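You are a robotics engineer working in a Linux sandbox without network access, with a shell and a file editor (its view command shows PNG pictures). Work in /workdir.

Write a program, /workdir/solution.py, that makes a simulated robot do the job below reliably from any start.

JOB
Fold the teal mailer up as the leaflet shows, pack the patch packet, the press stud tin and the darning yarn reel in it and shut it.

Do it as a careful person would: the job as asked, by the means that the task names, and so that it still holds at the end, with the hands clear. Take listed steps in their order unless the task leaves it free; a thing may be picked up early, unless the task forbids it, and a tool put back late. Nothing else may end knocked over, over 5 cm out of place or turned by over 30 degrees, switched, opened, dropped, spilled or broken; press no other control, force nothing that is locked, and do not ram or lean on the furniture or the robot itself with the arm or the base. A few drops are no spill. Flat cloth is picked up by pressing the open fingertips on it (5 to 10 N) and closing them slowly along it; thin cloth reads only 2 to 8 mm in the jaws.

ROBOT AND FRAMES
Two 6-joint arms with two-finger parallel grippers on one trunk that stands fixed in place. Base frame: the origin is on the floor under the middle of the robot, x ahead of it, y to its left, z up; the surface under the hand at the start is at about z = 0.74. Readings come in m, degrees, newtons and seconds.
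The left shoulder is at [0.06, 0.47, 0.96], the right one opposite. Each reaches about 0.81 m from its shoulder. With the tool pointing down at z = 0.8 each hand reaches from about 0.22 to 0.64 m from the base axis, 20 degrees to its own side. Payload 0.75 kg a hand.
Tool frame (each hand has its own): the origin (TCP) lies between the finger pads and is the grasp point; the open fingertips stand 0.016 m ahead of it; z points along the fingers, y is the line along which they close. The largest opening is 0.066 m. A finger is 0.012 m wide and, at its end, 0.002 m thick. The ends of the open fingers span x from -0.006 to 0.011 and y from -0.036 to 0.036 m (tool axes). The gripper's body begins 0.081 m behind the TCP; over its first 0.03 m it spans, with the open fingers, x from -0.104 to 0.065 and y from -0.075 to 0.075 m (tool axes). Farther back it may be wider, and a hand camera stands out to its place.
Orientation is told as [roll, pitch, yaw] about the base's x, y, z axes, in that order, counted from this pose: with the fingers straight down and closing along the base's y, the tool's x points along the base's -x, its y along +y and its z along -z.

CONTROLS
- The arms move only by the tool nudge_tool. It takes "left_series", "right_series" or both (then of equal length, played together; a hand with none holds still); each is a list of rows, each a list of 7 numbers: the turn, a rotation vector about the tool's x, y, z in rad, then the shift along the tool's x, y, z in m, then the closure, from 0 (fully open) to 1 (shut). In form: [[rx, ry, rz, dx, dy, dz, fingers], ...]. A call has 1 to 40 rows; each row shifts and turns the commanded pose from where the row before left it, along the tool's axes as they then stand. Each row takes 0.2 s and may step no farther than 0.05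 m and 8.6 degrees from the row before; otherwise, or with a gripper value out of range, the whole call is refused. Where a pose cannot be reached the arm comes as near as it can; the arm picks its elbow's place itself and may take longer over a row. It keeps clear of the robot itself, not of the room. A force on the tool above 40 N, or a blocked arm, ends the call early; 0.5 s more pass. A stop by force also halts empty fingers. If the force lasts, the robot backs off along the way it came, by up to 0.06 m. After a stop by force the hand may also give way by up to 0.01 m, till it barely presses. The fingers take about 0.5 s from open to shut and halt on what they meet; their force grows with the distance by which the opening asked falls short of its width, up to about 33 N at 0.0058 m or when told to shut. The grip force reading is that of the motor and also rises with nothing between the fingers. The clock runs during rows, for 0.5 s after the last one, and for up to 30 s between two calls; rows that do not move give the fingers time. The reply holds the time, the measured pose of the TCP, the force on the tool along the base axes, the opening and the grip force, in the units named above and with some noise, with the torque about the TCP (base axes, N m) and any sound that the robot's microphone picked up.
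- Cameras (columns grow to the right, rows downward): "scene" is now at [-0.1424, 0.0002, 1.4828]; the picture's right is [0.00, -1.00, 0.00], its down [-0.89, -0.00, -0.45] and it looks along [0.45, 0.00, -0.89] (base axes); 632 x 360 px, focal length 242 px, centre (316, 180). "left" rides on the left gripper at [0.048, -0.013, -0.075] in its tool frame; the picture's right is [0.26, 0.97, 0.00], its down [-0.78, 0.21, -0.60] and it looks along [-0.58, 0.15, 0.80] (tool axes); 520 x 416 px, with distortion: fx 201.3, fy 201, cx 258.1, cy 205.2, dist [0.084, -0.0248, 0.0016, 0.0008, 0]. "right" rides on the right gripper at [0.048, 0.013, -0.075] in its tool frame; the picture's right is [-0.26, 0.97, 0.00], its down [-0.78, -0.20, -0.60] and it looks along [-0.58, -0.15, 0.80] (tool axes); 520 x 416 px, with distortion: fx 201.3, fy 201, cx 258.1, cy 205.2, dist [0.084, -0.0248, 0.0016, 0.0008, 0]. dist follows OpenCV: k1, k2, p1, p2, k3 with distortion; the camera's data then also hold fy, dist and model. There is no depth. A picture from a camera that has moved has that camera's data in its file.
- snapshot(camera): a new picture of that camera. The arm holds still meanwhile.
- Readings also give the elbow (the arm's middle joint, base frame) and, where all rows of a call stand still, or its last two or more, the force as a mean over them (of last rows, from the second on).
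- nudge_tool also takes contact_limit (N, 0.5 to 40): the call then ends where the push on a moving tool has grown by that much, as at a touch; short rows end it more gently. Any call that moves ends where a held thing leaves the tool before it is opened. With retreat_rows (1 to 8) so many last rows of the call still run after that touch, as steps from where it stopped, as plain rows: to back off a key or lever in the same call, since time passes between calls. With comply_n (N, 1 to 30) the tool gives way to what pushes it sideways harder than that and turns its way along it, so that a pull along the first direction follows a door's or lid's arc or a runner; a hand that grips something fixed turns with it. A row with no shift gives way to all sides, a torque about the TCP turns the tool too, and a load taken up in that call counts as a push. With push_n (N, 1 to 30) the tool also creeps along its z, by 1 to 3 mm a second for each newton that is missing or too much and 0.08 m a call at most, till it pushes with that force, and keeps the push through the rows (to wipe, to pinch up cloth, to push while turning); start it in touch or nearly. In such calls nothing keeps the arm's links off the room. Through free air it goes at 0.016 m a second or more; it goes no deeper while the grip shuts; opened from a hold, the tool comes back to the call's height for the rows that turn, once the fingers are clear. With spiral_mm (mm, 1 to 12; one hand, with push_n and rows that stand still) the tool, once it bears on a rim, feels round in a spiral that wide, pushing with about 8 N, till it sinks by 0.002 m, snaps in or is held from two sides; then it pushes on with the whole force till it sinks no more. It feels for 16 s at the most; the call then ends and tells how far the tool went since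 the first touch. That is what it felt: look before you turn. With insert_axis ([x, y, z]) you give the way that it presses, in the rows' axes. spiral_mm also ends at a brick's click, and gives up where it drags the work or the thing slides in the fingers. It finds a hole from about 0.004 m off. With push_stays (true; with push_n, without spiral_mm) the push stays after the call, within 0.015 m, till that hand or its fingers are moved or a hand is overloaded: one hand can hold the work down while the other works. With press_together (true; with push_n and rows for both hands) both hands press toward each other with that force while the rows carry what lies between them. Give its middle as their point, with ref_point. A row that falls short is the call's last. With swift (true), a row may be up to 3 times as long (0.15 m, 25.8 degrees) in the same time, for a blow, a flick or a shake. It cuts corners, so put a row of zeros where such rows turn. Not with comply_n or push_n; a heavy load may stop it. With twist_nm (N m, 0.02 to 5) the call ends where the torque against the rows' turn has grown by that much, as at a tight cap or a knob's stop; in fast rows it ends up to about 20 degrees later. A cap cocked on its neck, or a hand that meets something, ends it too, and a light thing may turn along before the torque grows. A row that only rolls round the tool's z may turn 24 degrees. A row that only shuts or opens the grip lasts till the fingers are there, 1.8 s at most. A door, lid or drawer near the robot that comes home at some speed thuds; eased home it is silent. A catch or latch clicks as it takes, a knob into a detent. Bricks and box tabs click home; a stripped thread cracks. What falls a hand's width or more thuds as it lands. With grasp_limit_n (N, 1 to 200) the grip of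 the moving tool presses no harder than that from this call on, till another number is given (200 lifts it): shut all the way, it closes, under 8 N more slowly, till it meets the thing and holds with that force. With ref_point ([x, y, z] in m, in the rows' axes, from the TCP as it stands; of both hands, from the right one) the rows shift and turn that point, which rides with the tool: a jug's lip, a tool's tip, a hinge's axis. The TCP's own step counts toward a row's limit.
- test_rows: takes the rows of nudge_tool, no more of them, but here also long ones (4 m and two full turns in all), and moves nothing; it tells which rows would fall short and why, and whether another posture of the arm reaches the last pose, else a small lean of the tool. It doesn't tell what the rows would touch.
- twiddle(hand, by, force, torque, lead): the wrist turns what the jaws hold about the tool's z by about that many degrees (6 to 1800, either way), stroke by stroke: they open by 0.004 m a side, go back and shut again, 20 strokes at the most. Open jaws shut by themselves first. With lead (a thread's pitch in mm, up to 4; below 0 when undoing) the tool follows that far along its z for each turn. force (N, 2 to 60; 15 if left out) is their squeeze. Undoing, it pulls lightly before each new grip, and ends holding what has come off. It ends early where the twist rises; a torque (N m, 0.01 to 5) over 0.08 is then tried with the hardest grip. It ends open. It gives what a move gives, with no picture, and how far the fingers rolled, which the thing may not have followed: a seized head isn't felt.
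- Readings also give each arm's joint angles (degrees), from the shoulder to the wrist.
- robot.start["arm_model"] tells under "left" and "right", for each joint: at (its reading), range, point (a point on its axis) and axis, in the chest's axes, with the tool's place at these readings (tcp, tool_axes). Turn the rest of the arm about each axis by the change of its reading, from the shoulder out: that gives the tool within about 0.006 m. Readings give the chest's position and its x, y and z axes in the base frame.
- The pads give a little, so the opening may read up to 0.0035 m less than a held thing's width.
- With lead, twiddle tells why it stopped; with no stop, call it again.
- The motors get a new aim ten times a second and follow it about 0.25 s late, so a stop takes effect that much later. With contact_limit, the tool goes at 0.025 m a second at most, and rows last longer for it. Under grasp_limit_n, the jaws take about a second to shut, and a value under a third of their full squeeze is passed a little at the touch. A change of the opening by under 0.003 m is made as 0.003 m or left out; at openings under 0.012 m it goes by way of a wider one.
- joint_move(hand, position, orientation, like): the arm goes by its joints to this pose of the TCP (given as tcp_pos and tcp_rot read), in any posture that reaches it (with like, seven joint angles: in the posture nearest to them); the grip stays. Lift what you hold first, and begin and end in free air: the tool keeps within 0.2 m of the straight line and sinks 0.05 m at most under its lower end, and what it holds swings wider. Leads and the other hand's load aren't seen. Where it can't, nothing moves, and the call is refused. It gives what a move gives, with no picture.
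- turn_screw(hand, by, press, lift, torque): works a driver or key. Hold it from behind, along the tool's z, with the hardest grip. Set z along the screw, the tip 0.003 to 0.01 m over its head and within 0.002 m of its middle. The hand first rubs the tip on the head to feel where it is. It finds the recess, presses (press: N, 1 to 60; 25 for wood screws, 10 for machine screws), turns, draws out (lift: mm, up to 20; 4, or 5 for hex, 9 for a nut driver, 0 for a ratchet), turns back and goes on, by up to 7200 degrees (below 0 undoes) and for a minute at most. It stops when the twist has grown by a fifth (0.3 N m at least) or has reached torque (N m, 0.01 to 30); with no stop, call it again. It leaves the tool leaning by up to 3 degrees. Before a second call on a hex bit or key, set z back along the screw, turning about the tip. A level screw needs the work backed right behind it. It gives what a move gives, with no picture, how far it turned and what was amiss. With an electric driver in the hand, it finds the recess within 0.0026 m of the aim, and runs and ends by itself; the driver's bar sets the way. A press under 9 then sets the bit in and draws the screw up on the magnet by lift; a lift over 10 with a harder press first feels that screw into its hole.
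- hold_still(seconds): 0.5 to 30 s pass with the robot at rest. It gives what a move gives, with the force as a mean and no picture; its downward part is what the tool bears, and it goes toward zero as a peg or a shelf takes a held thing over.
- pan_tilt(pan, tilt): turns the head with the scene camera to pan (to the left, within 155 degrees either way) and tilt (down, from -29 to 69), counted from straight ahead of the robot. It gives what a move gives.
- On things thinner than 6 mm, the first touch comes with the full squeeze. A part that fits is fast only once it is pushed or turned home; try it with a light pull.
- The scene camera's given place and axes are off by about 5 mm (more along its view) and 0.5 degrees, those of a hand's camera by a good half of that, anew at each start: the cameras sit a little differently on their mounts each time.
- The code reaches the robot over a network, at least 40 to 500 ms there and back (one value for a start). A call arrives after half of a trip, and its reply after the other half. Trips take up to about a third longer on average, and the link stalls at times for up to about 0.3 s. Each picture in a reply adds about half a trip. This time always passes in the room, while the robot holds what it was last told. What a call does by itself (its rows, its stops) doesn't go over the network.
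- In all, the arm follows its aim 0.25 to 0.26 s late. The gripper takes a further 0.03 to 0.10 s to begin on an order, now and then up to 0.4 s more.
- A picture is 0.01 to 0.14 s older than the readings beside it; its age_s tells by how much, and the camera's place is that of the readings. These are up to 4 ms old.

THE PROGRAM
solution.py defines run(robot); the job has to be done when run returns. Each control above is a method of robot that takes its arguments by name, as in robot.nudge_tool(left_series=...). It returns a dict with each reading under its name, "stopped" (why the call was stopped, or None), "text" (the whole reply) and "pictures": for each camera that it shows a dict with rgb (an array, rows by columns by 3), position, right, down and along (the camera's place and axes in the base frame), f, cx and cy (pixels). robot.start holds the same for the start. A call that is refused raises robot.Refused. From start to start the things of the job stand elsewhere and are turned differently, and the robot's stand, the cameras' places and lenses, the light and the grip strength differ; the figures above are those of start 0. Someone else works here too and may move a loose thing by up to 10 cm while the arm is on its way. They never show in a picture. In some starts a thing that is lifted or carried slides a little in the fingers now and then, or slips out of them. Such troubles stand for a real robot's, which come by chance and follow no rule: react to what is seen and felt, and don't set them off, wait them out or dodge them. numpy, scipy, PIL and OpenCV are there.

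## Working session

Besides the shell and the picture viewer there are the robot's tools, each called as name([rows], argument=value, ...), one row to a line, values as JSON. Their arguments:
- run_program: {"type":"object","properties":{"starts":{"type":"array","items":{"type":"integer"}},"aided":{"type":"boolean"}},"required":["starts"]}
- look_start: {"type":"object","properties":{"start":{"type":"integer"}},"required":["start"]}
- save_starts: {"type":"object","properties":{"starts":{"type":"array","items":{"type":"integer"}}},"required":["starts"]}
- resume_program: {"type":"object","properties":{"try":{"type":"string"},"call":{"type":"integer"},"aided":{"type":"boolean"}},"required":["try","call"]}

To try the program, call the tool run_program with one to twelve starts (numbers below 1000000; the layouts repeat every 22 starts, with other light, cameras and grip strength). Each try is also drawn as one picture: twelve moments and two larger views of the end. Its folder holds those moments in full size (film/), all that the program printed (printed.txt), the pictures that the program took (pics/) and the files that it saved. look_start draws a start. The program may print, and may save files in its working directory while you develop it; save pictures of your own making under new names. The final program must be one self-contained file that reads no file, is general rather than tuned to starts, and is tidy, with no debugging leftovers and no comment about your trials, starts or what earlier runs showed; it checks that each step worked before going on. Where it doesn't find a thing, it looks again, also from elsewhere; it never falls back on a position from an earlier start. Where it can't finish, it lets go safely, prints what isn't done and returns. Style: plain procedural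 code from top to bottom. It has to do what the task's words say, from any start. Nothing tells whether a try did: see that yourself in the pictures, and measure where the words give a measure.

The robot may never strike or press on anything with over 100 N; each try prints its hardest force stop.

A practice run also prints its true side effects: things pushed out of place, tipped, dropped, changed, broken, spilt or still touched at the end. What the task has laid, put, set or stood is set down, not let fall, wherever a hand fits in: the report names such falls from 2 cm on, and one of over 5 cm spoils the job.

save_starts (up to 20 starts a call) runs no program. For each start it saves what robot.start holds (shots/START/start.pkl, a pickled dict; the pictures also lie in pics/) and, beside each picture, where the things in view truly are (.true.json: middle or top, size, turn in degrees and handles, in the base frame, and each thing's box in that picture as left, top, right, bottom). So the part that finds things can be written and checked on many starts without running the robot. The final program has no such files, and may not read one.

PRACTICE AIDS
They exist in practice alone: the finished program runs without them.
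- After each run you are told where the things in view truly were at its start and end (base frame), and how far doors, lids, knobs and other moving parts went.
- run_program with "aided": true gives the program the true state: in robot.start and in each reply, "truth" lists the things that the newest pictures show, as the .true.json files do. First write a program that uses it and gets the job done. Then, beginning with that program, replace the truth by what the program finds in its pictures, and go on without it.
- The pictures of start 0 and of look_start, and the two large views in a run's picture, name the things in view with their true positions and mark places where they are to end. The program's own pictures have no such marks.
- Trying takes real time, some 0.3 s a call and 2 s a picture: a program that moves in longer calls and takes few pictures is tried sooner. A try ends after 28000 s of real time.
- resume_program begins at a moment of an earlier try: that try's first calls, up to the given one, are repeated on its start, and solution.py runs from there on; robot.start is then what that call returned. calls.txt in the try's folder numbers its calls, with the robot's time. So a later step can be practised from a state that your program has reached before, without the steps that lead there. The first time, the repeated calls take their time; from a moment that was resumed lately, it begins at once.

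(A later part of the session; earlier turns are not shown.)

```bash
cd /workdir && cat d2/h_steps.py
```

```text
# ---------------------------------------------------------------- gripping the mailer

HOME, TRAY_HOME, BRINK = 378, 372, TABLE_EDGE + 72


def lid_grip(s):
    return "lid", vec(64 * s, 154, MID), tool((s * cos(20), sin(20), 0), (0, -1, 0))


def wall_grip(s, lean=37, x=25):
    return "front", vec(x * s, -76, MID), tool((s * sin(lean), -cos(lean), 0), (s, 0, 0))


def pinch(grips, distance, opening, via=None):
    """Each hand comes to its grip along its fingers, looks from close by and takes the card."""
    move({s: [*(via or {}).get(s, ()), backed(on(*grip), distance, gap=opening, wrist=1)] for s, grip in grips.items()})
    for _ in range(3):
        expected = {s: on(*grip)["p"] for s, grip in grips.items()}
        look(*grips)
        if all(np.linalg.norm(on(*grip)["p"] - expected[s]) < 12 for s, grip in grips.items()):
            break
        move({s: [backed(on(*grip), distance)] for s, grip in grips.items()})
    move({s: [backed(on(*grip), 0.6 * distance), on(*grip)] for s, grip in grips.items()})
    settle(*grips, within=3, tries=1)
    move({s: [dict(gap=0, rows=4), dict(rows=2)] for s in grips})
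    require(all(1 < gap(s) < 5 for s in grips), "the fingers missed the card")
    S["hold"].update(grips)
    S["widths"].update(dict.fromkeys(grips, 2))
    look(*grips)


def let_go(hands, distance, opening):
    for s in hands:
        del S["hold"][s], S["widths"][s]
    move({s: [dict(gap=opening, rows=3, push=NO_PUSH), {}, backed(S["aim"][s], distance, gap=opening, push=NO_PUSH)] for s in hands})


def bent(angles, doubt=4):
    S["box"] = dict(S["box"], **angles)
    S["doubt"].update(dict.fromkeys(angles, doubt))


# ---------------------------------------------------------------- front and back walls

# For pulling and for pushing the blank: where a fingertip lands, where it seats, its wrist's and its camera's side.
EAR_NOTCH = dict(landing=(155, 71), seat=(145.5, 61), wrist=(0.2, -0.2, 1), camera=(1, 1, 0))
WING_NOTCH = dict(landing=(116, 119), seat=(104.5, 116), wrist=(-0.12, 0.12, 1), camera=(-1, -1, 0))


def slide_to(y):
    """Two fingertips in the blank's notches push it until it lies square in the middle, at this distance."""
    def at(s, spot, z, box, **more):
        notch, mirror = notches[s], vec(s, 1, 1)
        return on("base", mirror * (*notch[spot], z), tool(mirror * notch["wrist"], mirror * notch["camera"]), box=box, **more)

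    place = lambda: vec(*S["box"]["p"][:2], yaw_of(S["box"]))
    missing = lambda: vec(0, y, 0) - place()
    for _ in range(6):
        look()
        if (abs(missing()) < (12, 3.5, 2.2)).all():
            return
        onward = {s: (vec(145 * s, y, 0) - on("base", (145 * s, 0, 0))["p"]) @ S["box"]["R"][:, 1] for s in HAND}
        notches = {s: WING_NOTCH if onward[s] > 0 else EAR_NOTCH for s in HAND}
        dev_note("onward", onward)
        move({s: [at(s, "landing", 45, S["box"], gap=0, wrist=1)] for s in HAND})
        expected = missing()
        look(LEFT, RIGHT)
        if abs(missing() - expected).max() > 6:
            continue
        ahead = place()
        box = flat_box(*ahead)
        move({s: [at(s, "landing", 8, box)] for s in HAND})
        settle(LEFT, RIGHT, within=3, tries=1)
        move({s: [at(s, "landing", 0, box, rows=2), {}, at(s, "seat", 0, box, rows=3, push=-2 * UP)] for s in HAND})
        for gain in (0.95, 0.8, 0.8, 0.8, 0.8):
            way = [flat_box(*(ahead + u * gain * missing())) for u in np.linspace(0.2, 1, 5)]
            ahead = ahead + gain * missing()
            move({s: [*(at(s, "seat", 0, box) for box in way), {}] for s in HAND}, step=8)
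            lag = np.mean([S["aim"][s]["p"] - tip_pose(s)[0] for s in HAND], 0)
            S["box"] = flat_box(*(ahead - lag * (1, 1, 0)))
            look(LEFT, RIGHT)
            dev_note("tips", *[(S["box"]["R"].T @ (tip_pose(s)[0] - S["box"]["p"])).round(1) for s in HAND], *[(tip_pose(s)[0] - S["aim"][s]["p"]).round() for s in HAND])
            if (abs(missing()) < (8, 2, 1.3)).all() or abs(ahead - place()).max() > 30:
                break
        clear = {s: tip_pose(s)[0] + 4 * unit(at(s, "landing", 0, S["box"])["p"] - at(s, "seat", 0, S["box"])["p"]) for s in HAND}
        move({s: [dict(p=clear[s], rows=2), dict(p=clear[s] + 6 * UP, rows=2, push=NO_PUSH), dict(p=clear[s] + (60 * s, 0, 110))] for s in HAND})
    require(False, "the mailer does not come to lie square")


def take_by_lid():
    """The right hand presses the front wall down over the table's edge, so the lid rises for the left hand."""
    slide_to(BRINK)
    flat = S["box"]
    R = tool((0.3, 0.42, 1), (0, 1, 0))
    press = lambda z, **more: on("base", (35, -102, z), R, box=flat, **more)
    raised = lambda a: tipped(flat, (0, TABLE_EDGE - flat["p"][1], 0), (a, 0, 0))
    ready = backed(on(*lid_grip(LEFT), box=raised(28)), 90, gap=66, wrist=1)
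    move({RIGHT: [on("base", (110, 20, 100)), on("base", (60, -40, 100), R, wrist=1), press(25)],
          LEFT: [on("base", (-150, 60, 150)), ready]})
    settle(RIGHT)
    move({RIGHT: [press(4, rows=3), press(-10, rows=5)]})
    S["box"] = raised(28)
    look(LEFT, others=[raised(a) for a in range(0, 46, 3)])
    require(S["box"]["p"][2] > 22, "the lid did not rise")
    pinch({LEFT: lid_grip(LEFT)}, 70, 66)
    move({RIGHT: [press(10, rows=3), on("base", (45, -95, 50), box=flat), on("base", (130, -60, 190), box=flat), parked(RIGHT)]})


def pitched(y, z, a, x=0, **angles):
    return shaped(p=vec(x, y, z), R=rx(-a), **angles)


def take_by_front():
    """The left hand lifts the blank by its lid and holds the front wall out for the right hand."""
    follow(tipped(pitched(HOME, 0, 0), (0, -110, 0), (22, 0, 0), (-10, -70, 34)), pitched(325, 145, 0, -30), pitched(345, 200, 25, -30))
    bent({name: S["box"][name] for name in ("front", "back", "lid")}, 3)
    grip = wall_grip(RIGHT, 21, 64)
    pinch({RIGHT: grip}, 70, 66, via={RIGHT: [dict(on(*grip), p=vec(170, 250, 320), wrist=1)]})


def fold_back_wall():
    """The hands on the lid and on the front wall fold the back wall far over, so that it stays upright."""
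    follow(pitched(360, 160, 32, -20, front=6, back=50, lid=0), pitched(HOME, 110, 46, front=12, back=120))
    settle(LEFT, RIGHT, within=3, tries=1)
    follow(pitched(HOME, 110, 46, front=12, back=158, lid=-11))
    for _ in range(5):
        settle(LEFT, RIGHT, tries=1)
        wait(2.5)
    dev_peek()
    S["trim"] = {s: np.zeros(6) for s in HAND}
    follow(pitched(HOME, 80, 25, front=40, back=95, lid=0), pitched(HOME, 25, 5, front=80, back=90), pitched(HOME, 6, 0, front=89, back=90))
    settle(LEFT, RIGHT, within=3, tries=2)
    bent({side(s, "back ear"): -8 for s in HAND}, 5)
    look(LEFT, RIGHT)
    follow(shaped(p=vec(0, HOME, 1), R=EYE, front=92, back=89, lid=0))
    let_go([LEFT], 80, 60)
    look(LEFT)
    require(S["box"]["back"] > 78, "the back wall does not stay up")


def raise_walls():
    if LEFT not in S["hold"]:
        make_room()
        take_by_lid()
    if RIGHT not in S["hold"]:
        take_by_front()
    mark("both")
    fold_back_wall()


def hold_front(s, y=HOME):
    """Hand s takes over the front wall, stands it upright and sets the mailer down square in the middle."""
    if s not in S["hold"]:
        grip = wall_grip(s)
        pinch({s: grip}, 60, 30, via={s: [backed(on(*grip), 110, wrist=1)]})
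    if -s in S["hold"]:
        let_go([-s], 70, 30)
        move({-s: [on("base", (-200 * s, -60, 170))]})
    level = shaped(p=vec(0, y, 1), R=EYE, front=91)
    follow(dict(level, p=vec(0, y, 5)), level)
    settle(s, within=2.5, tries=1)
    look()





# ---------------------------------------------------------------- ears and side walls

def finger(point, R, opening, other, **more):
    """A goal that puts one fingertip at a point of the mailer, with the second finger toward the side given."""
    half = R[:, 1] * np.sign(R[:, 1] @ other) * opening / 2
    return on("base", vec(*point) + half, R, gap=opening, **more)


def fold_ear(s, wall):
    """Pushes an ear round its crease with one finger and squeezes it toward its wall."""
    f = 1 if wall == "back" else -1
    name = side(s, wall + " ear")
    R = tool((s * sin(61), -0.06 * f, cos(61)), (0, -0.04, -1))
    at = lambda x, y, opening, **more: finger((s * x, f * y, 33), R, opening, (0, f, 0), **more)
    hold_front(-s)
    ready = at(122, 85, 42)
    move({s: [dict(ready, p=ready["p"] + vec(70 * s, 0, 45), wrist=1), ready]})
    move({s: [at(124, 56, 44), at(120, 38, 46), at(108, 26, 48), dict(rows=4), at(92, 20, 48), at(84, 20, 45), at(74, 22, 39),
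              at(62, 30, 29), at(58, 42, 14)]}, step=12)
    wait(2.5)
    bent({name: 160}, 2)
    look()
    squeezed = gap(s) < 19 and np.linalg.norm(tip_pose(s)[0] - at(58, 42, 14)["p"]) < 8
    dev_note("ear", round(gap(s), 1), tip_pose(s)[0] - at(58, 42, 14)["p"])
    loose = at(66, 25, 35)["p"]
    move({s: [at(66, 25, 35), dict(p=loose + vec(22 * s, 0, 36)), dict(p=loose + vec(110 * s, 0, 55))]})
    bent({name: 95}, 6)
    look(s, others=[shaped(**{name: a}) for a in range(-20, 75, 10)])
    require(squeezed and 78 < S["box"][name] < 112, "the %s does not stay folded" % name)


def leaning(s, a):
    """Tool axes for the work on a side wall: leaning outward by a, and back from the lid when nearly upright."""
    return ry(s * a) @ rx(np.interp(a, (0, 10, 30), (30, 15, 0))) @ tool((0, 0, 1), (0, -1, 0))


def backstop(x, y, z, **more):
    return on("base", (x, y, z), tool((0.72, 0.45, 0.53), (0.2, -0.3, -1)), gap=0, **more)


def stand_back_wall():
    """Nudges the back wall upright, so that its ears leave room under the side walls' tops."""
    move({RIGHT: [backstop(210, 80, 110, wrist=1), backstop(110, 85, 45), backstop(75, 72, 42), backstop(75, 53, 42, rows=4), dict(rows=3)]})
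    dev_peek()
    move({RIGHT: [backstop(75, 72, 42, rows=6), backstop(110, 85, 45), backstop(210, 80, 110)]})
    look()


def roll_wall(s):
    """Gets a finger under a side panel, curls it over the ears and squeezes it down inside."""
    at = lambda x, z, a, opening, **more: finger((s * x, np.interp(z, (30, 80), (2, -12)), z), leaning(s, a), opening, (s, 0, 0), **more)
    curled = lambda *angles: dict(zip((side(s, part) for part in ("outer", "top", "inner")), angles))
    hold_front(-s)
    level = S["box"]
    if s == RIGHT:
        stand_back_wall()
        level = S["box"]
    if level[side(s, "outer")] < 30:
        ready, under = at(250, 50, 55, 0, wrist=1), at(185, 38, 55, 0)
        rolled = dict(tipped(level, (-93.3 * s, 0, 0), (0, -14 * s, 0)), **{side(-s, "outer"): max(level[side(-s, "outer")], 14)})
        move({s: [dict(ready, p=ready["p"] + 60 * UP)]})
        follow(rolled)
        move({s: [ready, under]})
        follow(level)
        way = [at(165, 62, 48, 0), at(135, 80, 30, 0), at(102, 84, 10, 20), at(78, 73, 0, 36)]
    else:
        way = [at(150, 120, 45, 60, wrist=1), at(105, 78, 45, 60), at(80, 80, 30, 46), at(72, 72, 12, 34)]
    S["heard"] = ""
    bent(curled(52, 35, 65), 8)
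    move({s: [*way, at(68, 62, 0, 40), at(63, 45, 0, 42), at(62, 18, 0, 40)]}, step=12)
    dev_peek()
    move({s: [at(68, 22, 0, 32, rows=2), at(76, 27, 0, 21, rows=3), at(82, 32, 0, 13, rows=3), at(86.5, 35, 0, 7, rows=3), dict(rows=2)]})
    squeezed = gap(s)
    move({s: [at(86.5, 30, 0, 7, rows=4, push=-12 * UP), dict(rows=2)]})
    dev_note("gap", round(squeezed, 1), round(gap(s), 1))
    dev_peek()
    bent(curled(90, 80, 100), 2)
    move({s: [at(84, 24, 0, 12, rows=3, push=NO_PUSH), at(76, 24, 0, 28, rows=2), at(76, 80, 0, 28), at(110, 110, 20, 0)]})
    look(s, others=[shaped(**curled(a, 0.7 * a, 1.2 * a)) for a in range(0, 71, 10)])
    require(5 < squeezed < 13 and S["box"][side(s, "outer")] > 80, "the %s wall does not stay rolled" % HAND[s])


def lock_wall(s):
    """Rolls a side wall and presses on its inner ridge until both its tabs have clicked into their slots."""
    press = lambda z, **more: on("base", (68 * s, 0, z), leaning(s, 52), gap=0, **more)
    roll_wall(s)
    for force in (16, 20, 24):
        move({s: [press(75), press(57, rows=2), press(57, push=-force * UP, rows=4), dict(rows=2)]})
        dev_peek()
        move({s: [press(60, push=NO_PUSH, rows=2), on("base", (110 * s, 0, 110))]})
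        if S["heard"].count("click") >= 2:
            break
    dev_note("click", S["heard"].count("click"))
    require("click" in S["heard"], "the %s wall does not lock" % HAND[s])
    bent({side(s, "outer"): 90, side(s, "top"): 86, side(s, "inner"): 93, side(s, "front ear"): 90, side(s, "back ear"): 90}, 0.5)
    bent({"front": 89, "back": 89}, 1.5)
    look(s)


def centre_tray():
    """Leaves the tray square in the middle with both hands free, moving it by its front wall if need be."""
    if not S["hold"]:
        look()
    x, y, _ = S["box"]["p"]
    if S["hold"] or abs(x) > 20 or abs(y - TRAY_HOME) > 14 or abs(yaw_of(S["box"])) > 6:
        s = next(iter(S["hold"]), RIGHT if x + 2 * yaw_of(S["box"]) > 0 else LEFT)
        move({-s: [*outward(-s, 20), parked(-s)]})
        hold_front(s, TRAY_HOME)
        let_go([s], 70, 30)
        move({s: [on("base", (220 * s, -40, 150)), parked(s)]})
        look()


# ---------------------------------------------------------------- the things

PACKER = {PACKET: LEFT, TIN: RIGHT, REEL: RIGHT}
BERTH = {PACKET: (-41, 6), TIN: (38, 19), REEL: (5, -19)}
HAND_SHAPE = np.array([(0, y, z) for y, z in ((36, 0), (-36, 0), (42, -25), (-42, -25), (70, -110), (-70, -110), (0, -200))]
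                      + [(-100, 0, -120), (-50, 0, -120), (55, 0, -100)], float)


def grip_of(name):
    """The tool's axes and the fingertips' height for a thing in the tray; the hand leans away from the nearer wall."""
    return rx(19 + 0.42 * BERTH[name][1]) @ tool((0, 0, 1), (0, 1, 0)), SIZE[name][2] / 2 - 2


def radius_of(name):
    return np.hypot(*SIZE[name][:2]) if name == PACKET else SIZE[name][0]


def obstacles_for(name):
    """Points on the mailer's raised parts and on the other things."""
    points = [p0 + RIM[RIM_PANEL == k] @ R0.T for k, (p0, R0) in enumerate(frames(S["box"]).values())]
    for other, thing in S["things"].items():
        if other != name:
            points.append([thing["p"] + rz(a) @ vec(radius_of(other), 0, SIZE[other][2]) for a in range(0, 360, 30)])
    points = np.vstack(points)
    return points[points[:, 2] > 10]


def ease(s, p, R, obstacles):
    """How far a pose is from the arm's limits and from obstacles."""
    q = postures(s, p, R)[0]
    reach = 605 - np.linalg.norm(p - WRIST * R[:, 2] - shoulder(s))
    hand = p + HAND_SHAPE @ R.T
    room = np.linalg.norm(hand[:, None] - obstacles, axis=2).min(initial=100)
    off_robot = min(np.maximum(hand[:, 1] - 205, hand[:, 2] - 135).min(), np.linalg.norm((hand - shoulder(s))[:, :2], axis=1).min() - 150)
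    return min(*(JOINT_HIGH - q), *(q - JOINT_LOW), q[4] - 12, reach / 3, room / 2 - 4, off_robot / 2)


def in_tray(p):
    return S["box"]["left top"] > 45 and (abs((p - S["box"]["p"]) @ S["box"]["R"]) < (85, 53, 60)).all()


def grasp_of(name, thing):
    """The easiest grasp of a thing: across its width, and the nearest to how the hand is turned."""
    s, obstacles = PACKER[name], obstacles_for(name)
    R, z = grip_of(name)
    yaws = thing["yaw"] + vec(-90, 90) if name == PACKET or thing["lying"] else np.arange(-165, 181, 15)
    if in_tray(thing["p"]):
        R = rx(19 + 0.42 * (thing["p"] - S["box"]["p"])[1]) @ tool((0, 0, 1), (0, 1, 0))
        return dict(p=thing["p"] + (z + CARD) * UP, R=rz(min(yaws, key=abs)) @ R, gap=2 * SIZE[name][1] + 14)
    merit = lambda R: min(20, *(ease(s, thing["p"] + (z + up) * UP, R, obstacles) for up in (0, 100)))
    R = max((rz(a) @ R for a in yaws), key=lambda R: merit(R) - np.linalg.norm(turn_of(R @ S["aim"][s]["R"].T)) / 100)
    return dict(p=thing["p"] + z * UP, R=R, gap=66)


def pick_up(name):
    s, width = PACKER[name], 2 * SIZE[name][1]
    above = lambda grasp, up, **more: dict(grasp, p=grasp["p"] + up * UP, **more)
    for _ in range(5):
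        thing = find(name)
        grasp = grasp_of(name, thing)
        if in_tray(thing["p"]):
            move({s: [parked(s), dict(grasp, p=vec(250 * s, 330, 130), wrist=1), dict(p=grasp["p"] + (0, -20, 100))]})
        else:
            aslant = grasp["p"] + 55 * unit(grasp["R"][:, 0] * (1, 1, 0)) + 35 * UP
            move({s: [dict(grasp, p=vec(300 * s, thing["p"][1], 150), wrist=1), above(grasp, 90), dict(p=aslant), {}]})
            thing = thing if dev_dry() else find_in(snap(s), name, thing["p"], (35, 35))
        if thing:
            grasp = grasp_of(name, thing)
            move({s: [above(grasp, 35, wrist=1), dict(grasp, rows=3)]})
            settle(s, within=2, tries=1)
            play({s: [dict(S["aim"][s], gap=0)] * 8}, grasp_limit_n=7.5)
            dev_note(name, "gap", round(gap(s), 1))
            dev_peek()
            if dev_dry() or -8 < gap(s) - width < 3:
                S["widths"][s] = width
                return
            open_hand(s, grasp["gap"])
        move({s: [*outward(s, 100), parked(s)]})
    require(False, "the %s could not be picked up" % name)


def outward(s, lift):
    """Goals that lift a hand and take it to its side, where it is free to turn."""
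    x, y, z = S["aim"][s]["p"]
    return [dict(p=vec(x, y, z + lift)), dict(p=vec(s * max(s * x, 300), y, z + lift))]


def open_hand(s, opening):
    """Opens the fingers, and only then lifts the limit on their force."""
    opened = dict(S["aim"][s], gap=min(opening, 66))
    play({s: [opened] * 4})
    play({s: [opened]}, grasp_limit_n=200)


def set_down(s, way_in, way_out):
    move({s: [*way_in[:-1], dict(way_in[-1], rows=4), dict(rows=2)]})
    dev_peek()
    open_hand(s, S["widths"].pop(s) + 6)
    move({s: [*way_out, parked(s)]})


def in_the_way(p, radius):
    """Whether a thing there would be met by the blank on its way to the table's edge, or by the later work."""
    if abs(p[0]) < (265 if p[1] < HOME + 90 + radius else 150) + radius:
        return True
    for u in np.linspace(0, 1, 6):
        rim = RIM @ rz(u * yaw_of(S["box"])).T + u * S["box"]["p"] + (1 - u) * vec(0, BRINK, 0)
        if np.linalg.norm((rim - p)[:, :2], axis=1).min() < radius + 22:
            return True
    return False


def set_aside(name):
    """Takes a thing, just clear of the table, to the nearest free spot that it can get to in a straight line."""
    s = PACKER[name]
    pick_up(name)
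    here, R = S["aim"][s]["p"], S["aim"][s]["R"]
    obstacles = obstacles_for(name)
    spots = sorted((vec(x * s, y, here[2]) for x in range(200, 420, 10) for y in range(280, 600, 10)), key=lambda p: np.linalg.norm(p - here))
    merit = lambda p: min(ease(s, here + u * (p - here), R, obstacles) + 8 * (1 - u) for u in (0.25, 0.5, 0.75, 1))
    apart = lambda p: np.linalg.norm((obstacles - p)[:, :2], axis=1).min(initial=100) > radius_of(name) + 25
    free = [p for p in spots if apart(p) and not in_the_way(p, radius_of(name) + 10)]
    spot = max(free[:60], key=lambda p: min(merit(p), 10) - np.linalg.norm(p - here) / 20)
    set_down(s, [dict(p=here + 10 * UP), dict(p=spot + 10 * UP), dict(p=spot)], [dict(p=spot + 70 * UP)])
    S["things"][name]["p"] = spot * (1, 1, 0)


def make_room():
    for name in PACKER:
        find(name)
    for name in PACKER:
        if in_the_way(S["things"][name]["p"], radius_of(name)):
            set_aside(name)


def lies_in_tray(view, name):
    """Whether something other than teal card shows where a thing's top should be."""
    x, y = BERTH[name]
    spots = [on("base", (x + dx, y + dy, CARD + SIZE[name][2]))["p"] for dx in range(-12, 13, 4) for dy in range(-12, 13, 4)]
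    share = (tealness(colours(view, project(view, np.array([spots])))) < 0.08).mean()
    dev_note("in tray", name, round(share, 2))
    return share > 0.3


def pack(name):
    s, (x, y) = PACKER[name], BERTH[name]
    R, z = grip_of(name)
    put = lambda up, dy=0: on("base", (x, y + dy, CARD + z + up), R)
    if s not in S["widths"]:
        centre_tray()
        p = find(name)["p"]
        if in_tray(p) and (name == REEL or np.linalg.norm(p - put(-z)["p"]) < 10):
            del S["things"][name]
            return
        pick_up(name)
    way = [dict(p=S["aim"][s]["p"] + 25 * UP)]
    if not in_tray(S["aim"][s]["p"]):
        move({s: [*outward(s, 55), on("base", (290 * s, 0, z + 55), R, wrist=1), on("base", (190 * s, -20, z + 75), R)]})
        look(s)
        way = [on("base", (170 * s, -20, z + 85), R), put(80, -20)]
    set_down(s, [*way, put(25, -3), put(0)], [put(30, -3), put(85, -20), on("base", (290 * s, -20, 140))])
    del S["things"][name]
    if dev_dry(): return
    dev_tray_view(name)
    require(lies_in_tray(look()[0], name), "the %s is not in the tray" % name)


# ---------------------------------------------------------------- the lid

def crease_wings():
    """Both hands pinch the lid's wings and bend them inward, first together, then each far over."""
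    grips = {s: (side(s, "wing"), vec(107 * s, 176, MID), tool((s * cos(65), sin(65), 0), (s, 0, 0))) for s in HAND}
    centre_tray()
    pinch(grips, 60, 40)
    wings = lambda left, right: shaped(**{"left wing": left, "right wing": right})
    for shape in (wings(55, 55), wings(106, 55), wings(55, 106)):
        follow(shape, push={s: (-2 * s, 0, 0) for s in HAND})
        wait(2.5)
        dev_peek()
    follow(dict(wings(62, 62), p=vec(0, TRAY_HOME - 5, 0), R=EYE), dict(wings(60, 60), p=vec(0, TRAY_HOME - 5, 0), R=EYE))
    let_go(HAND, 50, 16)
    bent({side(s, "wing"): 58 for s in HAND}, 8)
    look(LEFT, RIGHT)


def squeeze_wings():
    """With one finger behind the lid, the other folds each wing nearly flat, so that it stays square."""
    def at(s, angle, opening, d=32, **more):
        point = vec(s * (82.5 + d * cos(angle)), 175, MID + d * sin(angle) - opening / 2)
        return on("lid", point, tool((s * cos(8), sin(8), 0), (0, -1, 0)), gap=opening, **more)

    centre_tray()
    move({s: [backed(at(s, 50, 54), 45, wrist=1), at(s, 50, 54), at(s, 70, 54, rows=2), at(s, 90, 52, rows=2), at(s, 110, 46, rows=2),
              at(s, 130, 35, rows=2), at(s, 145, 23, rows=2), at(s, 162, 12, rows=2)] for s in HAND})
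    wait(3.5)
    dev_peek()
    move({s: [at(s, 135, 34, rows=2), at(s, 108, 66, 60, rows=4), dict(rows=2), backed(at(s, 108, 66, 60), 85)] for s in HAND})
    bent({side(s, "wing"): 95 for s in HAND}, 6)
    look(LEFT, RIGHT, others=[shaped(**{side(s, "wing"): a}) for s in HAND for a in (20, 40, 60)])
    require(all(82 < S["box"][side(s, "wing")] < 110 for s in HAND), "the wings do not stay folded")


def back_tray():
    """Sets the right fingertips against the back wall, so that the tray cannot slide away."""
    if np.linalg.norm(S["aim"][RIGHT]["p"] - backstop(30, 58, 50)["p"]) > 30:
        centre_tray()
        move({RIGHT: [backstop(170, 85, 110, wrist=1), backstop(30, 70, 50)]})
    move({RIGHT: [backstop(30, 56.5 - max(S["box"]["p"][1] - TRAY_HOME - 3, 0), 50, rows=4), {}]})
    note_backstop()


def note_backstop():
    p, onward = S["box"]["p"], S["box"]["R"][:, 1]
    S["box"] = shaped(p=p + onward * ((tip_pose(RIGHT)[0] - p) @ onward - 56.3))


def crease_tuck():
    """The right hand backs the tray while the left pinches the tuck flap and bends it."""
    back_tray()
    grip = "tuck", vec(30, 250, MID), tool((-cos(68), sin(68), 0), (-1, 0, 0))
    pinch({LEFT: grip}, 40, 40, via={LEFT: [on("base", (-170, 40, 220)), backed(on(*grip), 50, gap=40, wrist=1)]})
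    follow(shaped(lid=6, tuck=30), shaped(lid=4, tuck=70), shaped(lid=1, tuck=99), push={LEFT: (0, 0, -2)})
    wait(3)
    dev_peek()
    follow(shaped(lid=2, tuck=57))
    let_go([LEFT], 45, 24)
    bent({"tuck": 55, "lid": 1}, 5)
    look(LEFT, RIGHT, others=[shaped(tuck=a) for a in (0, 15, 30)])
    require(S["box"]["tuck"] > 42, "the tuck flap does not stay bent")


def on_tuck(lid, angle, opening, d=27, **more):
    """A goal with one fingertip on the tuck flap, bent to this angle, and the other behind the lid."""
    R = rx(-14) @ rz(np.interp(lid, (8, 42), (27, -4))) @ tool((0, 1, 0), (-1, 0, 0))
    first = vec(20, 216.4 + d * cos(angle), MID + d * sin(angle))
    return on("lid", first - R[:, 1] * np.sign(R[2, 1]) * opening / 2, R, box=shaped(lid=lid), gap=opening, **more)


def tuck_in():
    """Holds the tuck flap bent inward and swings the lid down until the flap is behind the front wall."""
    back_tray()
    lid, start = S["box"]["lid"], S["box"]["tuck"] - 12
    move({LEFT: [backed(on_tuck(lid, start, 50), 30, wrist=1), on_tuck(lid, start, 50), on_tuck(max(lid, 4), 75, 50, rows=2),
                 on_tuck(max(lid, 15), 98, 42, rows=3), on_tuck(max(lid, 20), 110, 32, rows=3),
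                 *(on_tuck(max(lid, a), 112, 31, rows=2) for a in (30, 40))]})
    for lids in ((50,), (57,), (61, 65), (70,)):
        note_backstop()
        move({LEFT: [*(on_tuck(a, 120, 27, rows=2) for a in lids), {}]})
        if lids[0] < 60:
            settle(LEFT, within=2, tries=1)
        dev_note("tuck err", (tip_pose(LEFT)[0] - S["aim"][LEFT]["p"]).round(1), (tip_pose(RIGHT)[0] - S["aim"][RIGHT]["p"]).round(1))
        dev_peek()
        require(tip_pose(LEFT)[0][2] < S["aim"][LEFT]["p"][2] + 6, "the tuck flap is caught on the front wall")


def press_lid():
    """The inner finger leaves the tuck flap over the front wall, and the outer one presses the lid home."""
    R = rx(22) @ tool((0, 0, 1), (-1, 0, 0))

    def at(lid, height=0, **more):
        outer = on("lid", (20, 202, -height), box=shaped(lid=lid))["p"]
        return dict(more, R=R, gap=50, p=outer + 25 * R[:, 1] * np.sign(-R[1, 1]))

    move({LEFT: [at(70, rows=6), dict(rows=2)]})
    dev_peek()
    move({LEFT: [at(80, rows=3), at(92, rows=4, push=-5 * UP)]})
    wait(4)
    dev_peek()
    move({LEFT: [at(90, 60, push=NO_PUSH), parked(LEFT)], RIGHT: [on("base", (50, 75, 48)), on("base", (200, 80, 110))]})
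    bent({"lid": 90, "tuck": 90, "left wing": 90, "right wing": 90})
    wait(3)
    look(LEFT, RIGHT, others=[shaped(lid=a, tuck=68) for a in range(0, 85, 6)])
    move({RIGHT: [parked(RIGHT)]})
    require(S["box"]["lid"] > 84, "the lid does not stay shut")


def shut_lid():
    if S["box"]["lid"] > 20 or np.linalg.norm(S["aim"][LEFT]["p"] - parked(LEFT)["p"]) < 1:
        bent({"tuck": 68, "lid": 40}, 6)
        look(LEFT, RIGHT, others=[shaped(lid=a) for a in range(0, 85, 6)])
    tuck_in()
    press_lid()
```

```bash
cd /workdir && cat d2/a_base.py d2/b_move.py d2/c_dev.py
```

```text
import re

import cv2
import numpy as np
from scipy.optimize import least_squares
from scipy.spatial.transform import Rotation

# All lengths are in mm and all angles in degrees, in the table frame: X to the robot's right,
# Y ahead, Z up from the table top. A hand or a side is -1 (left) or +1 (right).
LEFT, RIGHT, SCENE = -1, 1, 0
HAND = {LEFT: "left", RIGHT: "right"}
TO_TABLE = np.array([[0.0, -1, 0], [1, 0, 0], [0, 0, 1]])
TABLE_Z = 740.0
TABLE_EDGE = 223.0
EYE = np.eye(3)
UP = EYE[2]
DOWNWARD = np.diag([-1.0, 1, -1])
NO_PUSH = np.zeros(3)
S = {}


# ---------------------------------------------------------------- small geometry

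def vec(*v):
    return np.array(v, float)


def unit(v):
    return np.asarray(v, float) / np.linalg.norm(v)


def cos(a):
    return np.cos(np.radians(a))


def sin(a):
    return np.sin(np.radians(a))


def wrap(a, period=360):
    return (a + period / 2) % period - period / 2


def turn(v):
    return cv2.Rodrigues(np.radians(np.asarray(v, float)))[0]


def turn_of(R):
    return np.degrees(Rotation.from_matrix(R).as_rotvec())


def rx(a):
    return turn((a, 0, 0))


def ry(a):
    return turn((0, a, 0))


def rz(a):
    return turn((0, 0, a))


def tool(wrist, camera):
    """Tool axes from the direction tip -> wrist and the side that the camera is on."""
    z = -unit(wrist)
    x = unit(vec(*camera) - z * (z @ camera))
    return np.column_stack([x, np.cross(z, x), z])


def to_table(p):
    return TO_TABLE @ (1000 * np.asarray(p, float)) - TABLE_Z * UP


# ---------------------------------------------------------------- the arms

TIP = 16.0
WRIST = 216.0
UPPER_ARM = vec(59.5, 0, 300)
FOREARM = 300.0
JOINT_LOW = vec(-172, -101, 5, -170, -101, -170)
JOINT_HIGH = vec(172, 67, 175, 170, 122, 170)
JOINT_STIFFNESS = vec(100, 265, 227, 25, 70, 10)
JOINT_FRICTION = vec(0.17, 0.38, 0.36, 0.19, 0.23, 0.22)
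FRICTION_PER_NM = vec(0, 0.106, 0.058, 0.05, 0.05, 0)
SAG_PER_NM = vec(0, 0.161, 0.106, 0.37, 0.147, 0)


def shoulder(s):
    return vec(470 * s, 60, 220)


def chain(s, q):
    """Fingertip pose, and the point and axis of each joint."""
    R1 = rz(90 + s * q[0]) @ ry(q[1])
    R2 = R1 @ ry(q[2])
    R3 = R2 @ rz(s * q[3])
    R = R3 @ ry(q[4]) @ rz(s * q[5])
    base = shoulder(s)
    elbow = base + R1 @ UPPER_ARM
    wrist = elbow + FOREARM * R2[:, 2]
    points = np.array([base, base, elbow, wrist, wrist, wrist])
    axes = np.array([s * UP, R1[:, 1], R1[:, 1], s * R2[:, 2], R3[:, 1], s * R[:, 2]])
    return wrist + WRIST * R[:, 2], R, points, axes


def fk(s, q):
    return chain(s, q)[:2]


def postures(s, p, R):
    """Both wrist postures that put the fingertips at a pose."""
    w = p - WRIST * R[:, 2] - shoulder(s)
    upper = np.linalg.norm(UPPER_ARM)
    kink = np.degrees(np.arctan2(UPPER_ARM[0], UPPER_ARM[2]))
    e = np.arccos(np.clip((w @ w - upper ** 2 - FOREARM ** 2) / (2 * upper * FOREARM), -1, 1))
    lean = np.arctan2(np.hypot(w[0], w[1]), w[2]) - np.arctan2(FOREARM * np.sin(e), upper + FOREARM * np.cos(e))
    heading = np.degrees(np.arctan2(-w[0], w[1]))
    q1, q2 = np.degrees(lean) - kink, np.degrees(e) + kink
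    M = (rz(90 + heading) @ ry(q1 + q2)).T @ R
    a, b, c = np.degrees([np.arctan2(M[1, 2], M[0, 2]), np.arccos(np.clip(M[2, 2], -1, 1)), np.arctan2(M[2, 1], -M[2, 0])])
    return [vec(s * heading, q1, q2, s * a, b, s * c), vec(s * heading, q1, q2, wrap(s * a + 180), -b, wrap(s * c + 180))]


def ik(s, p, R, near):
    """The joints for a pose that follow on from those given."""
    return min((near + wrap(q - near) for q in postures(s, p, R)), key=lambda q: abs(q - near).sum())


def lead(s, q, rising, push):
    """How far the joints' command has to lie beyond q to make up for their friction, the arm's weight and a push."""
    p, R, points, axes = chain(s, q)
    torques = lambda at, force, joints: np.cross(axes, at - points) @ force * (np.arange(6) < joints) / 1000
    weight = (torques(0.25 * points[0] + 0.75 * points[2], -7.7 * UP, 2) + torques((points[2] + points[3]) / 2, -7.3 * UP, 3)
              + torques(points[3] + 100 * R[:, 2], -9.4 * UP, 6))
    friction = JOINT_FRICTION + FRICTION_PER_NM * abs(weight)
    return (2 * rising - 1) * friction - SAG_PER_NM * weight + np.degrees(torques(p, push, 6) / JOINT_STIFFNESS)


# ---------------------------------------------------------------- the mailer

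CARD = 2.8
MID = CARD / 2


def make_panels():
    """Name -> parent, a point on the crease, its axis and the outline, all on the flat blank."""
    panels = {
        "base": (None, None, None, [(-93.3, -54), (93.3, -54), (93.3, 54), (-93.3, 54)]),
        "front": ("base", (0, -54), (-1, 0), [(-90, -111.5), (-11.3, -111.5), (-7.8, -103.5), (0, -100.2), (7.8, -103.5),
                                              (11.3, -111.5), (90, -111.5), (90, -54), (-90, -54)]),
        "back": ("base", (0, 54), (1, 0), [(-90, 54), (90, 54), (90, 111.8), (-90, 111.8)]),
        "lid": ("back", (0, 111.8), (1, 0), [(-82.5, 111.8), (82.5, 111.8), (82.5, 216.4), (-82.5, 216.4)]),
        "tuck": ("lid", (0, 216.4), (1, 0), [(-76.9, 216.4), (76.9, 216.4), (76.9, 250), (72.2, 259.7), (65.7, 264.9), (57, 267.5),
                                             (-57, 267.5), (-65.7, 264.9), (-72.2, 259.7), (-76.9, 250)]),
    }
    paired = [
        ("front ear", "front", [(90, -109.4), (113, -108.4), (139.3, -94), (139.3, -57.3), (90, -57.3)]),
        ("back ear", "back", [(90, 57.3), (139.3, 57.3), (139.3, 94), (113, 108.4), (90, 109.4)]),
        ("wing", "lid", [(82.5, 113.5), (100, 121), (109, 128.5), (118.7, 140), (130.3, 159), (130.3, 193), (82.5, 208.4)]),
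        ("outer", "base", [(93.3, -55.1), (151.4, -55.1), (151.4, 55.1), (93.3, 55.1)]),
        ("top", "outer", [(151.4, -51.2), (158.1, -51.2), (158.1, 51.2), (151.4, 51.2)]),
        ("inner", "top", [(158.1, -51.1), (213.7, -47.9), (213.7, 47.9), (158.1, 51.1)]),
    ]
    for name, parent, outline in paired:
        for s in (LEFT, RIGHT):
            mirrored = [(s * x, y) for x, y in outline][::s]
            panels[side(s, name)] = (parent if parent in panels else side(s, parent), (s * outline[0][0], 0), (0, -s), mirrored)
    return panels


def side(s, name):
    return HAND[s] + " " + name


PANELS = make_panels()
CREASES = list(PANELS)[1:]


def frames(box):
    """For each panel, the motion that takes it from the flat blank to where it is."""
    out = {"base": (box["p"], box["R"])}
    for name in CREASES:
        parent, point, axis, _ = PANELS[name]
        point, R = vec(*point, MID), turn(box[name] * vec(*axis, 0))
        p0, R0 = out[parent]
        out[name] = (p0 + R0 @ (point - R @ point), R0 @ R)
    return out


def flat_box(x, y, yaw=0):
    return dict({name: 0.0 for name in CREASES}, p=vec(x, y, 0), R=rz(yaw))


def tipped(box, point, rotation, shift=(0, 0, 0)):
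    """The box turned about one of its points by a rotation vector in its own axes, then shifted."""
    R = box["R"] @ turn(rotation)
    return dict(box, R=R, p=box["p"] + (box["R"] - R) @ vec(*point) + shift)


# ---------------------------------------------------------------- moving

def require(good, trouble):
    if not good:
        raise RuntimeError(trouble)


def joints_read(s):
    return np.delete(np.array(S["reply"][HAND[s] + "_joint angles"], float), 2)


def pose_read(s):
    roll, pitch, yaw = S["reply"][HAND[s] + "_tcp_rot"]
    R = TO_TABLE @ rz(yaw) @ ry(pitch) @ rx(roll) @ DOWNWARD
    return to_table(S["reply"][HAND[s] + "_tcp_pos"]) + TIP * R[:, 2], R


def motor_joints(s):
    return ik(s, *pose_read(s), joints_read(s))


def gap(s):
    return 1000 * S["reply"][HAND[s] + "_finger_gap"]


def true_pose(s, q):
    """Where the fingertips truly are at these readings. An arm errs in its joints' zeros and its shoulder's pose."""
    zeros, shift, tilt = np.split(S["arm"][s], (6, 9))
    p, R = fk(s, q + zeros)
    return shoulder(s) + shift + turn(tilt) @ (p - shoulder(s)), turn(tilt) @ R


def joints_for(s, p, R, near):
    zeros, shift, tilt = np.split(S["arm"][s], (6, 9))
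    return ik(s, shoulder(s) + (p - shoulder(s) - shift) @ turn(tilt), turn(tilt).T @ R, near + zeros) - zeros


def tip_pose(s):
    return true_pose(s, motor_joints(s))


def take_over(s):
    """Goes on from where the hand is; a joint move to that place makes the robot's commanded pose known."""
    q, (p, R) = motor_joints(s), tip_pose(s)
    S["aim"][s] = dict(S["aim"].get(s, dict(gap=min(gap(s), 66.0))), p=p, R=R, push=NO_PUSH)
    S["joints"][s], S["heading"][s], S["trim"][s] = q, np.full(6, 0.5), np.zeros(6)
    p, R = S["command"][s] = fk(s, q + lead(s, q, 0.5, NO_PUSH))
    position = (p - TIP * R[:, 2] + TABLE_Z * UP) @ TO_TABLE / 1000
    orientation = Rotation.from_matrix(TO_TABLE.T @ R @ DOWNWARD).as_euler("xyz", degrees=True)
    try:
        S["reply"] = S["robot"].joint_move(hand=HAND[s], position=position.tolist(), orientation=orientation.tolist(),
                                           like=S["reply"][HAND[s] + "_joint angles"])
        dev_after()
    except S["robot"].Refused as e:
        dev_note("REFUSED", e)
        S["command"][s] = pose_read(s)


def begin(robot):
    S.update(robot=robot, reply=robot.start, command={}, joints={}, aim={}, heading={}, trim={}, hold={}, heard="", things={},
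             arm={s: np.zeros(12) for s in HAND}, mount={s: np.zeros(6) for s in (*HAND, SCENE)},
             doubt=dict.fromkeys(CREASES, 0.5), widths={})


def row_to(s, aim):
    """The row that takes the true fingertips to an aim, allowing for the joints' errors, friction and give."""
    q = joints_for(s, aim["p"], aim["R"], S["joints"][s])
    S["trim"][s] = S["trim"][s] * np.exp(-abs(q - S["joints"][s]).max() / 15)
    S["heading"][s] = rising = np.clip(S["heading"][s] + (q - S["joints"][s]) / 0.15, 0, 1)
    S["joints"][s], S["aim"][s] = q, aim
    p, R = fk(s, q + lead(s, q, rising, aim["push"]) + S["trim"][s])
    p0, R0 = S["command"][s]
    tcp = p0 - TIP * R0[:, 2]
    shift, spin = R0.T @ (p - TIP * R[:, 2] - tcp), turn_of(R0.T @ R)
    shift *= min(1, 49.5 / (np.linalg.norm(shift) + 1e-9))
    spin *= min(1, 8.5 / (np.linalg.norm(spin) + 1e-9))
    R = R0 @ turn(spin)
    S["command"][s] = (tcp + R0 @ shift + TIP * R[:, 2], R)
    return [float(v) for v in (*np.radians(spin), *(shift / 1000), np.clip(1 - aim["gap"] / 66, 0, 1))]


def play(tracks, **options):
    """Runs a list of aims for each hand, one aim a row."""
    count, done = max(len(track) for track in tracks.values()), 0
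    while done < count:
        rows = range(done, min(done + 40, count))
        series = {HAND[s] + "_series": [row_to(s, track[min(i, len(track) - 1)]) for i in rows] for s, track in tracks.items()}
        S["reply"] = reply = S["robot"].nudge_tool(**series, **options)
        S["heard"] += reply["text"]
        dev_after()
        if reply["stopped"] or "out of reach" in reply["text"]:
            short = max(np.linalg.norm(tip_pose(s)[0] - S["aim"][s]["p"]) for s in tracks)
            for s in tracks:
                take_over(s)
            require("left the tool" in reply["text"] if reply["stopped"] else short < 15, "a move was cut short")
        check_grips()
        done += int(re.search(r"stopped in row (\d+)", reply["text"])[1]) if reply["stopped"] else len(rows)


def check_grips():
    for s, width in S["widths"].items():
        require(gap(s) > 0.4 * width, "the %s hand lost its grip" % HAND[s])


def wait(seconds):
    S["reply"] = S["robot"].hold_still(seconds=seconds)


def settle(*hands, within=1.5, tries=3):
    """Trims the command until the fingertips are at their aim."""
    for _ in range(tries):
        off = [s for s in hands if np.linalg.norm(tip_pose(s)[0] - S["aim"][s]["p"]) > within]
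        if not off:
            return
        for s in off:
            q = motor_joints(s)
            missing = S["joints"][s] - q
            onward = (missing > 0) == (S["heading"][s] > 0.5)
            S["trim"][s] = S["trim"][s] + np.where(onward, missing, 0)
            S["joints"][s] = np.where(onward, S["joints"][s], q)
        play({s: [S["aim"][s]] * 2 for s in off})


def between(s, a, b, q, count):
    """Aims from a to b: a straight line for the tips; where b names a wrist posture, the turn goes by the joints."""
    spin = turn_of(a["R"].T @ b["R"])
    q = ik(s, a["p"], a["R"], q)
    goal = ik(s, b["p"], b["R"], q)
    wide = "wrist" in b
    if wide:
        goal = postures(s, b["p"], b["R"])[b["wrist"] < 0]
    steps = np.arange(1, count + 1) / count
    turns = [fk(s, q + (goal - q) * u)[1] if wide else a["R"] @ turn(spin * u) for u in steps]
    return [dict({k: a[k] + (b[k] - a[k]) * u for k in ("p", "gap", "push")}, R=R) for u, R in zip(steps, turns)], goal


def move(ways, step=25, **options):
    """Takes each hand through its list of goals; the hands reach goals of the same number together."""
    tracks = {s: [] for s in ways}
    last = {s: (S["aim"][s], S["joints"][s]) for s in ways}
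    for i in range(max(len(way) for way in ways.values())):
        goals = {s: dict(last[s][0], **(way[i] if i < len(way) else {})) for s, way in ways.items()}
        count = 1
        for s, goal in goals.items():
            aim, q = last[s]
            probe = [aim] + between(s, aim, goal, q, 6)[0]
            swing = 6 * max(np.linalg.norm(turn_of(a["R"].T @ b["R"])) for a, b in zip(probe, probe[1:]))
            travel = max(np.linalg.norm(goal["p"] - aim["p"]), 2 * abs(goal["gap"] - aim["gap"]))
            count = max(count, goal.pop("rows", 1), int(np.ceil(max(travel / step, swing / 7.5))))
        for s, goal in goals.items():
            aims, q = between(s, last[s][0], goal, last[s][1], count)
            tracks[s] += aims
            last[s] = (aims[-1], q)
    dev_check(tracks, None)
    play(tracks, **options)


def on(panel, point, R=None, box=None, **more):
    """A goal given on the flat blank, riding with a panel."""
    p0, R0 = frames(box or S["box"])[panel]
    return dict(more, p=p0 + R0 @ vec(*point), **({} if R is None else {"R": R0 @ R}))


def backed(goal, distance, **more):
    return dict(goal, p=goal["p"] - distance * goal["R"][:, 2], **more)


def follow(*boxes, step=18, swing=6, push=None, **options):
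    """Takes the mailer through the given shapes and places; the hands that hold it ride with their panels."""
    tracks, shapes = {s: [] for s in S["hold"]}, []
    for b in boxes:
        a = S["box"]
        spin = turn_of(a["R"].T @ b["R"])
        blend = lambda u: dict({k: a[k] + (b[k] - a[k]) * u for k in ["p"] + CREASES}, R=a["R"] @ turn(spin * u))
        count = 1
        for hold in S["hold"].values():
            probe = [on(*hold, box=blend(u)) for u in np.linspace(0, 1, 5)]
            for g, h in zip(probe, probe[1:]):
                count = max(count, 4 * np.linalg.norm(h["p"] - g["p"]) / step, 4 * np.linalg.norm(turn_of(g["R"].T @ h["R"])) / swing)
        count = int(np.ceil(count))
        for i in range(1, count + 1):
            shapes.append(blend(i / count))
            for s, hold in S["hold"].items():
                tracks[s].append(dict(S["aim"][s], **on(*hold, box=shapes[-1]), push=vec(*(push or {}).get(s, (0, 0, 0)))))
        S["box"] = b
    dev_check(tracks, shapes)
    play(tracks, **options)


def shaped(**angles):
    return dict(S["box"], **angles)

import pickle, sys
np.set_printoptions(precision=1, suppress=True, linewidth=200)
DRY = "dry" in globals()
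if not DRY:
    def print(*a): open("out.txt", "a").write(" ".join(str(x) for x in a) + "\n")
    def dev_check(tracks, shapes): pass
RES = []; LOG = []; HIST = {}
KEEP = ("command", "joints", "aim", "heading", "trim", "hold", "box", "arm", "mount", "droop", "things", "doubt", "widths", "fresh", "gauge", "truebox", "trueitems")
def dev_after():
    if DRY: return
    RES.append({s: (S["joints"][s].copy(), motor_joints(s), S["heading"][s].copy(), S["trim"][s].copy(), S["aim"][s]["push"], s in S["hold"], S["reply"]["t"]) for s in S["joints"]})
    for l in S["reply"]["text"].split("\n"):
        if l and not l.startswith(("t:", "left_", "right_", "chest", "head pan", "left joints", "right joints", "stops so far")): print("   >>", l)
def mark(name):
    if DRY: print("==", name, round(S["reply"]["t"])); return
    S["nsnap_at"] = S.get("nsnap", -1); HIST[name] = pickle.dumps({k: S[k] for k in KEEP if k in S}); pickle.dump(HIST, open("state.pkl", "wb")); pickle.dump(LOG + [dict(tag="end", count=S.get("nsnap", -1) + 1)], open("log.pkl", "wb")); pickle.dump(RES, open("res.pkl", "wb"))
    print("== MARK", name, "t", S["reply"]["t"])
def resume(robot):
    import glob
    best = None
    for run in FROM:
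        d = glob.glob("/workdir/runs/" + run + "*")[0]; H = pickle.load(open(d + "/state.pkl", "rb"))
        for name, t in dict(re.findall(r"MARK (\S+) t (\S+)", open(d + "/out.txt").read())).items():
            st = pickle.loads(H[name]); off = abs(float(t) - robot.start["t"]) + sum(np.linalg.norm(fk(s, st["joints"][s])[0] - pose_read(s)[0]) for s in HAND) / 20
            if best is None or off < best[0]: best = (off, name, H, run)
    _, name, H, run = best; HIST.update(H); S.update(pickle.loads(H[name])); print("resumed", run, name, round(best[0], 1))
    return {"both": "cal"}.get(name, name)
TRUE = {"front wall": ("front", (0, -82.75)), "back wall": ("back", (0, 82.9)), "lid": ("lid", (0, 164.1)), "tuck flap": ("tuck", (0, 242))}
for _s in HAND:
    for _a, _b, _c in (("front ear", "front ear", (113.6, -81.6)), ("back ear", "back ear", (113.6, 81.6)), ("outer wall", "outer", (122.4, 0)), ("wall top", "top", (154.8, 0)), ("inner wall", "inner", (186.5, 0)), ("lid wing", "wing", (103.4, 165))):
        TRUE[side(_s, _a)] = (side(_s, _b), (_s * _c[0], _c[1]))
def true_box(truth, box):
    T = {t["name"].replace("teal mailer ", ""): t for t in truth}; box = dict(box); pts = []
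    for k, (name, c) in TRUE.items():
        if k in T: box[name] = T[k]["now"]; pts.append((name, vec(*c, MID), to_table(T[k]["centre"])))
    if "teal mailer" in T: pts.append(("base", vec(0, 0, MID), to_table(T["teal mailer"]["centre"])))
    if len(pts) < 3: return box
    free = [k for k in ("back", "front") if k not in T and k + " wall" not in T and any(n in (("lid", "tuck", "left wing", "right wing") if k == "back" else ("left front ear", "right front ear")) for n, _, _ in pts)]
    B = np.array([p for _, _, p in pts])
    def res(x):
        F = frames(dict(box, p=x[:3], R=turn(x[3:6]), **dict(zip(free, x[6:])))); A = np.array([F[n][0] + F[n][1] @ c for n, c, _ in pts])
        return np.r_[(A - B).ravel(), (x[3:6] - turn_of(box["R"])) * 0.02, (x[6:] - [box[k] for k in free]) * 0.02]
    x = least_squares(res, np.r_[box["p"], turn_of(box["R"]), [box[k] for k in free]], loss="soft_l1", f_scale=0.5).x
    return dict(box, p=x[:3], R=turn(x[3:6]), seen=[n for n, _, _ in pts] + free, **dict(zip(free, x[6:])))
def short(n): return n.replace("left ", "L").replace("right ", "R").replace("front ear", "fe").replace("back ear", "be")
def dev_dry(): return DRY
def dev_note(*a):
    if not DRY: print("   .", *a)
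def where():
    import inspect
    f = [f for f in inspect.stack() if not f.function.startswith("dev_") and f.function not in ("where", "look", "snap")]
    return f[0].function + ("<" + f[1].function if f[0].function in ("pinch", "square_up") else "")
SNAPS = []
def dev_snap(s, r):
    S["nsnap"] = S.get("nsnap", -1) + 1; SNAPS.append(dict(s=s, n=S["nsnap"], reply={k: v for k, v in S["reply"].items() if k not in ("pictures", "arm_model", "truth")}))
    if "truth" in r: dev_truth(r["truth"])
def dev_truth(truth):
    box = true_box(truth, S.get("truebox") or flat_box(0, 350)); S["seen"] = S.get("seen", set()) | set(box.pop("seen", [])); S["truebox"] = box
    for t in truth:
        if t["name"] in SIZE:
            p = to_table(t["centre"]); old = S.setdefault("trueitems", {}).get(t["name"]); S["trueitems"][t["name"]] = (p, t["yaw"], t["tilt"])
            if old is None or np.linalg.norm(old[0] - p) > 3: print("   ITEM", t["name"], gauged(dict(p=p, R=EYE))["p"], t["yaw"], t["tilt"], "t", S["reply"]["t"])
def gauged(box):
    p, R = S.get("gauge", (np.zeros(3), EYE)); return dict(box, p=p + R @ box["p"], R=R @ box["R"])
def dev_calibrated(support):
    LOG.append(dict(tag="cal", snaps=SNAPS[:], box=S["box"], arm=dict(S["arm"]), mount=dict(S["mount"]))); SNAPS.clear()
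    print("cal support", np.array(support).round(2) * 100)
    if "truebox" in S:
        t = S["truebox"]; R = rz(yaw_of(S["box"]) - yaw_of(t)); S["gauge"] = ((S["box"]["p"] - R @ t["p"]) * (1, 1, 0), R)
        print("   true", t["p"], round(yaw_of(t), 1), "gauge", S["box"]["p"] - t["p"], round(yaw_of(S["box"]) - yaw_of(t), 2))
def shape_text(box, seen=None):
    plain = lambda k: abs(box[k]) < 1.5 or (S["doubt"][k] <= 0.5 and abs(S["box"][k]) > 50 and abs(box[k] - S["box"][k]) < 4)
    return "p %s r %s " % (box["p"], turn_of(box["R"])) + " ".join("%s=%.0f%s" % (short(k), box[k], "" if seen is None or k in seen else "?") for k in CREASES if not plain(k))
def hold_text(box):
    out = ""
    for s, hold in S["hold"].items():
        p0, R0 = frames(box)[hold[0]]; p, R = tip_pose(s)
        out += " | %s dp %s dr %s err %s F %s" % (HAND[s][0].upper(), (R0.T @ (p - p0) - hold[1]).round(), turn_of(R0.T @ R @ hold[2].T).round(), (p - S["aim"][s]["p"]).round(), (TO_TABLE @ S["reply"][HAND[s] + "_ft_force"]).round())
    return out
def dev_before(box, doubt, holds): S["before"] = dict(guess=box, doubt=[*doubt, *(S["doubt"][k] for k in CREASES)], holds=holds, prior=S["box"])
def dev_looked(views, sigma, support):
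    box = S["box"]; e = dict(S["before"], tag=where(), snaps=SNAPS[-len(views):], box=box, arm=dict(S["arm"]), mount=dict(S["mount"]), hold=dict(S["hold"]), sigma=sigma); SNAPS.clear(); seen = S.pop("seen", set())
    if "truth" in S["robot"].start:
        t = e["true"] = gauged(S["truebox"]); e["seen"] = seen
        print("#%d" % len(LOG), e["tag"], "t%d" % S["reply"]["t"], shape_text(t, seen), "ERR", box["p"] - t["p"], turn_of(box["R"] @ t["R"].T), " ".join("%s%+.0f" % (short(k), box[k] - t[k]) for k in CREASES if abs(box[k] - t[k]) > 3 and k in seen), "n", support)
    else: print("#%d" % len(LOG), e["tag"], "t%d" % S["reply"]["t"], "EST", shape_text(box), "n", support, "cover %.2f" % cover(views[0], box))
    LOG.append(e)
def dev_peek(*cams):
    if DRY or "truth" not in S["robot"].start: return
    for s in (SCENE, *cams): snap(s)
    t = gauged(S["truebox"]); seen = S.pop("seen", set())
    print("#%d" % len(LOG), "(" + where() + ")", "t%d" % S["reply"]["t"], shape_text(t, seen), hold_text(t))
    LOG.append(dict(tag=where(), snaps=SNAPS[-1 - len(cams):], true=t, seen=seen, box=S["box"], arm=dict(S["arm"]), mount=dict(S["mount"]), hold=dict(S["hold"]))); SNAPS.clear()
def dev_tray_view(name):
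    s = PACKER[name]; move({s: [dict(parked(s), p=vec(50 * s, 330, 170), gap=66), {}]}); find_in(snap(s), name, vec(10 * s, 380, 0), (150, 130)); move({s: [parked(s)]})
```

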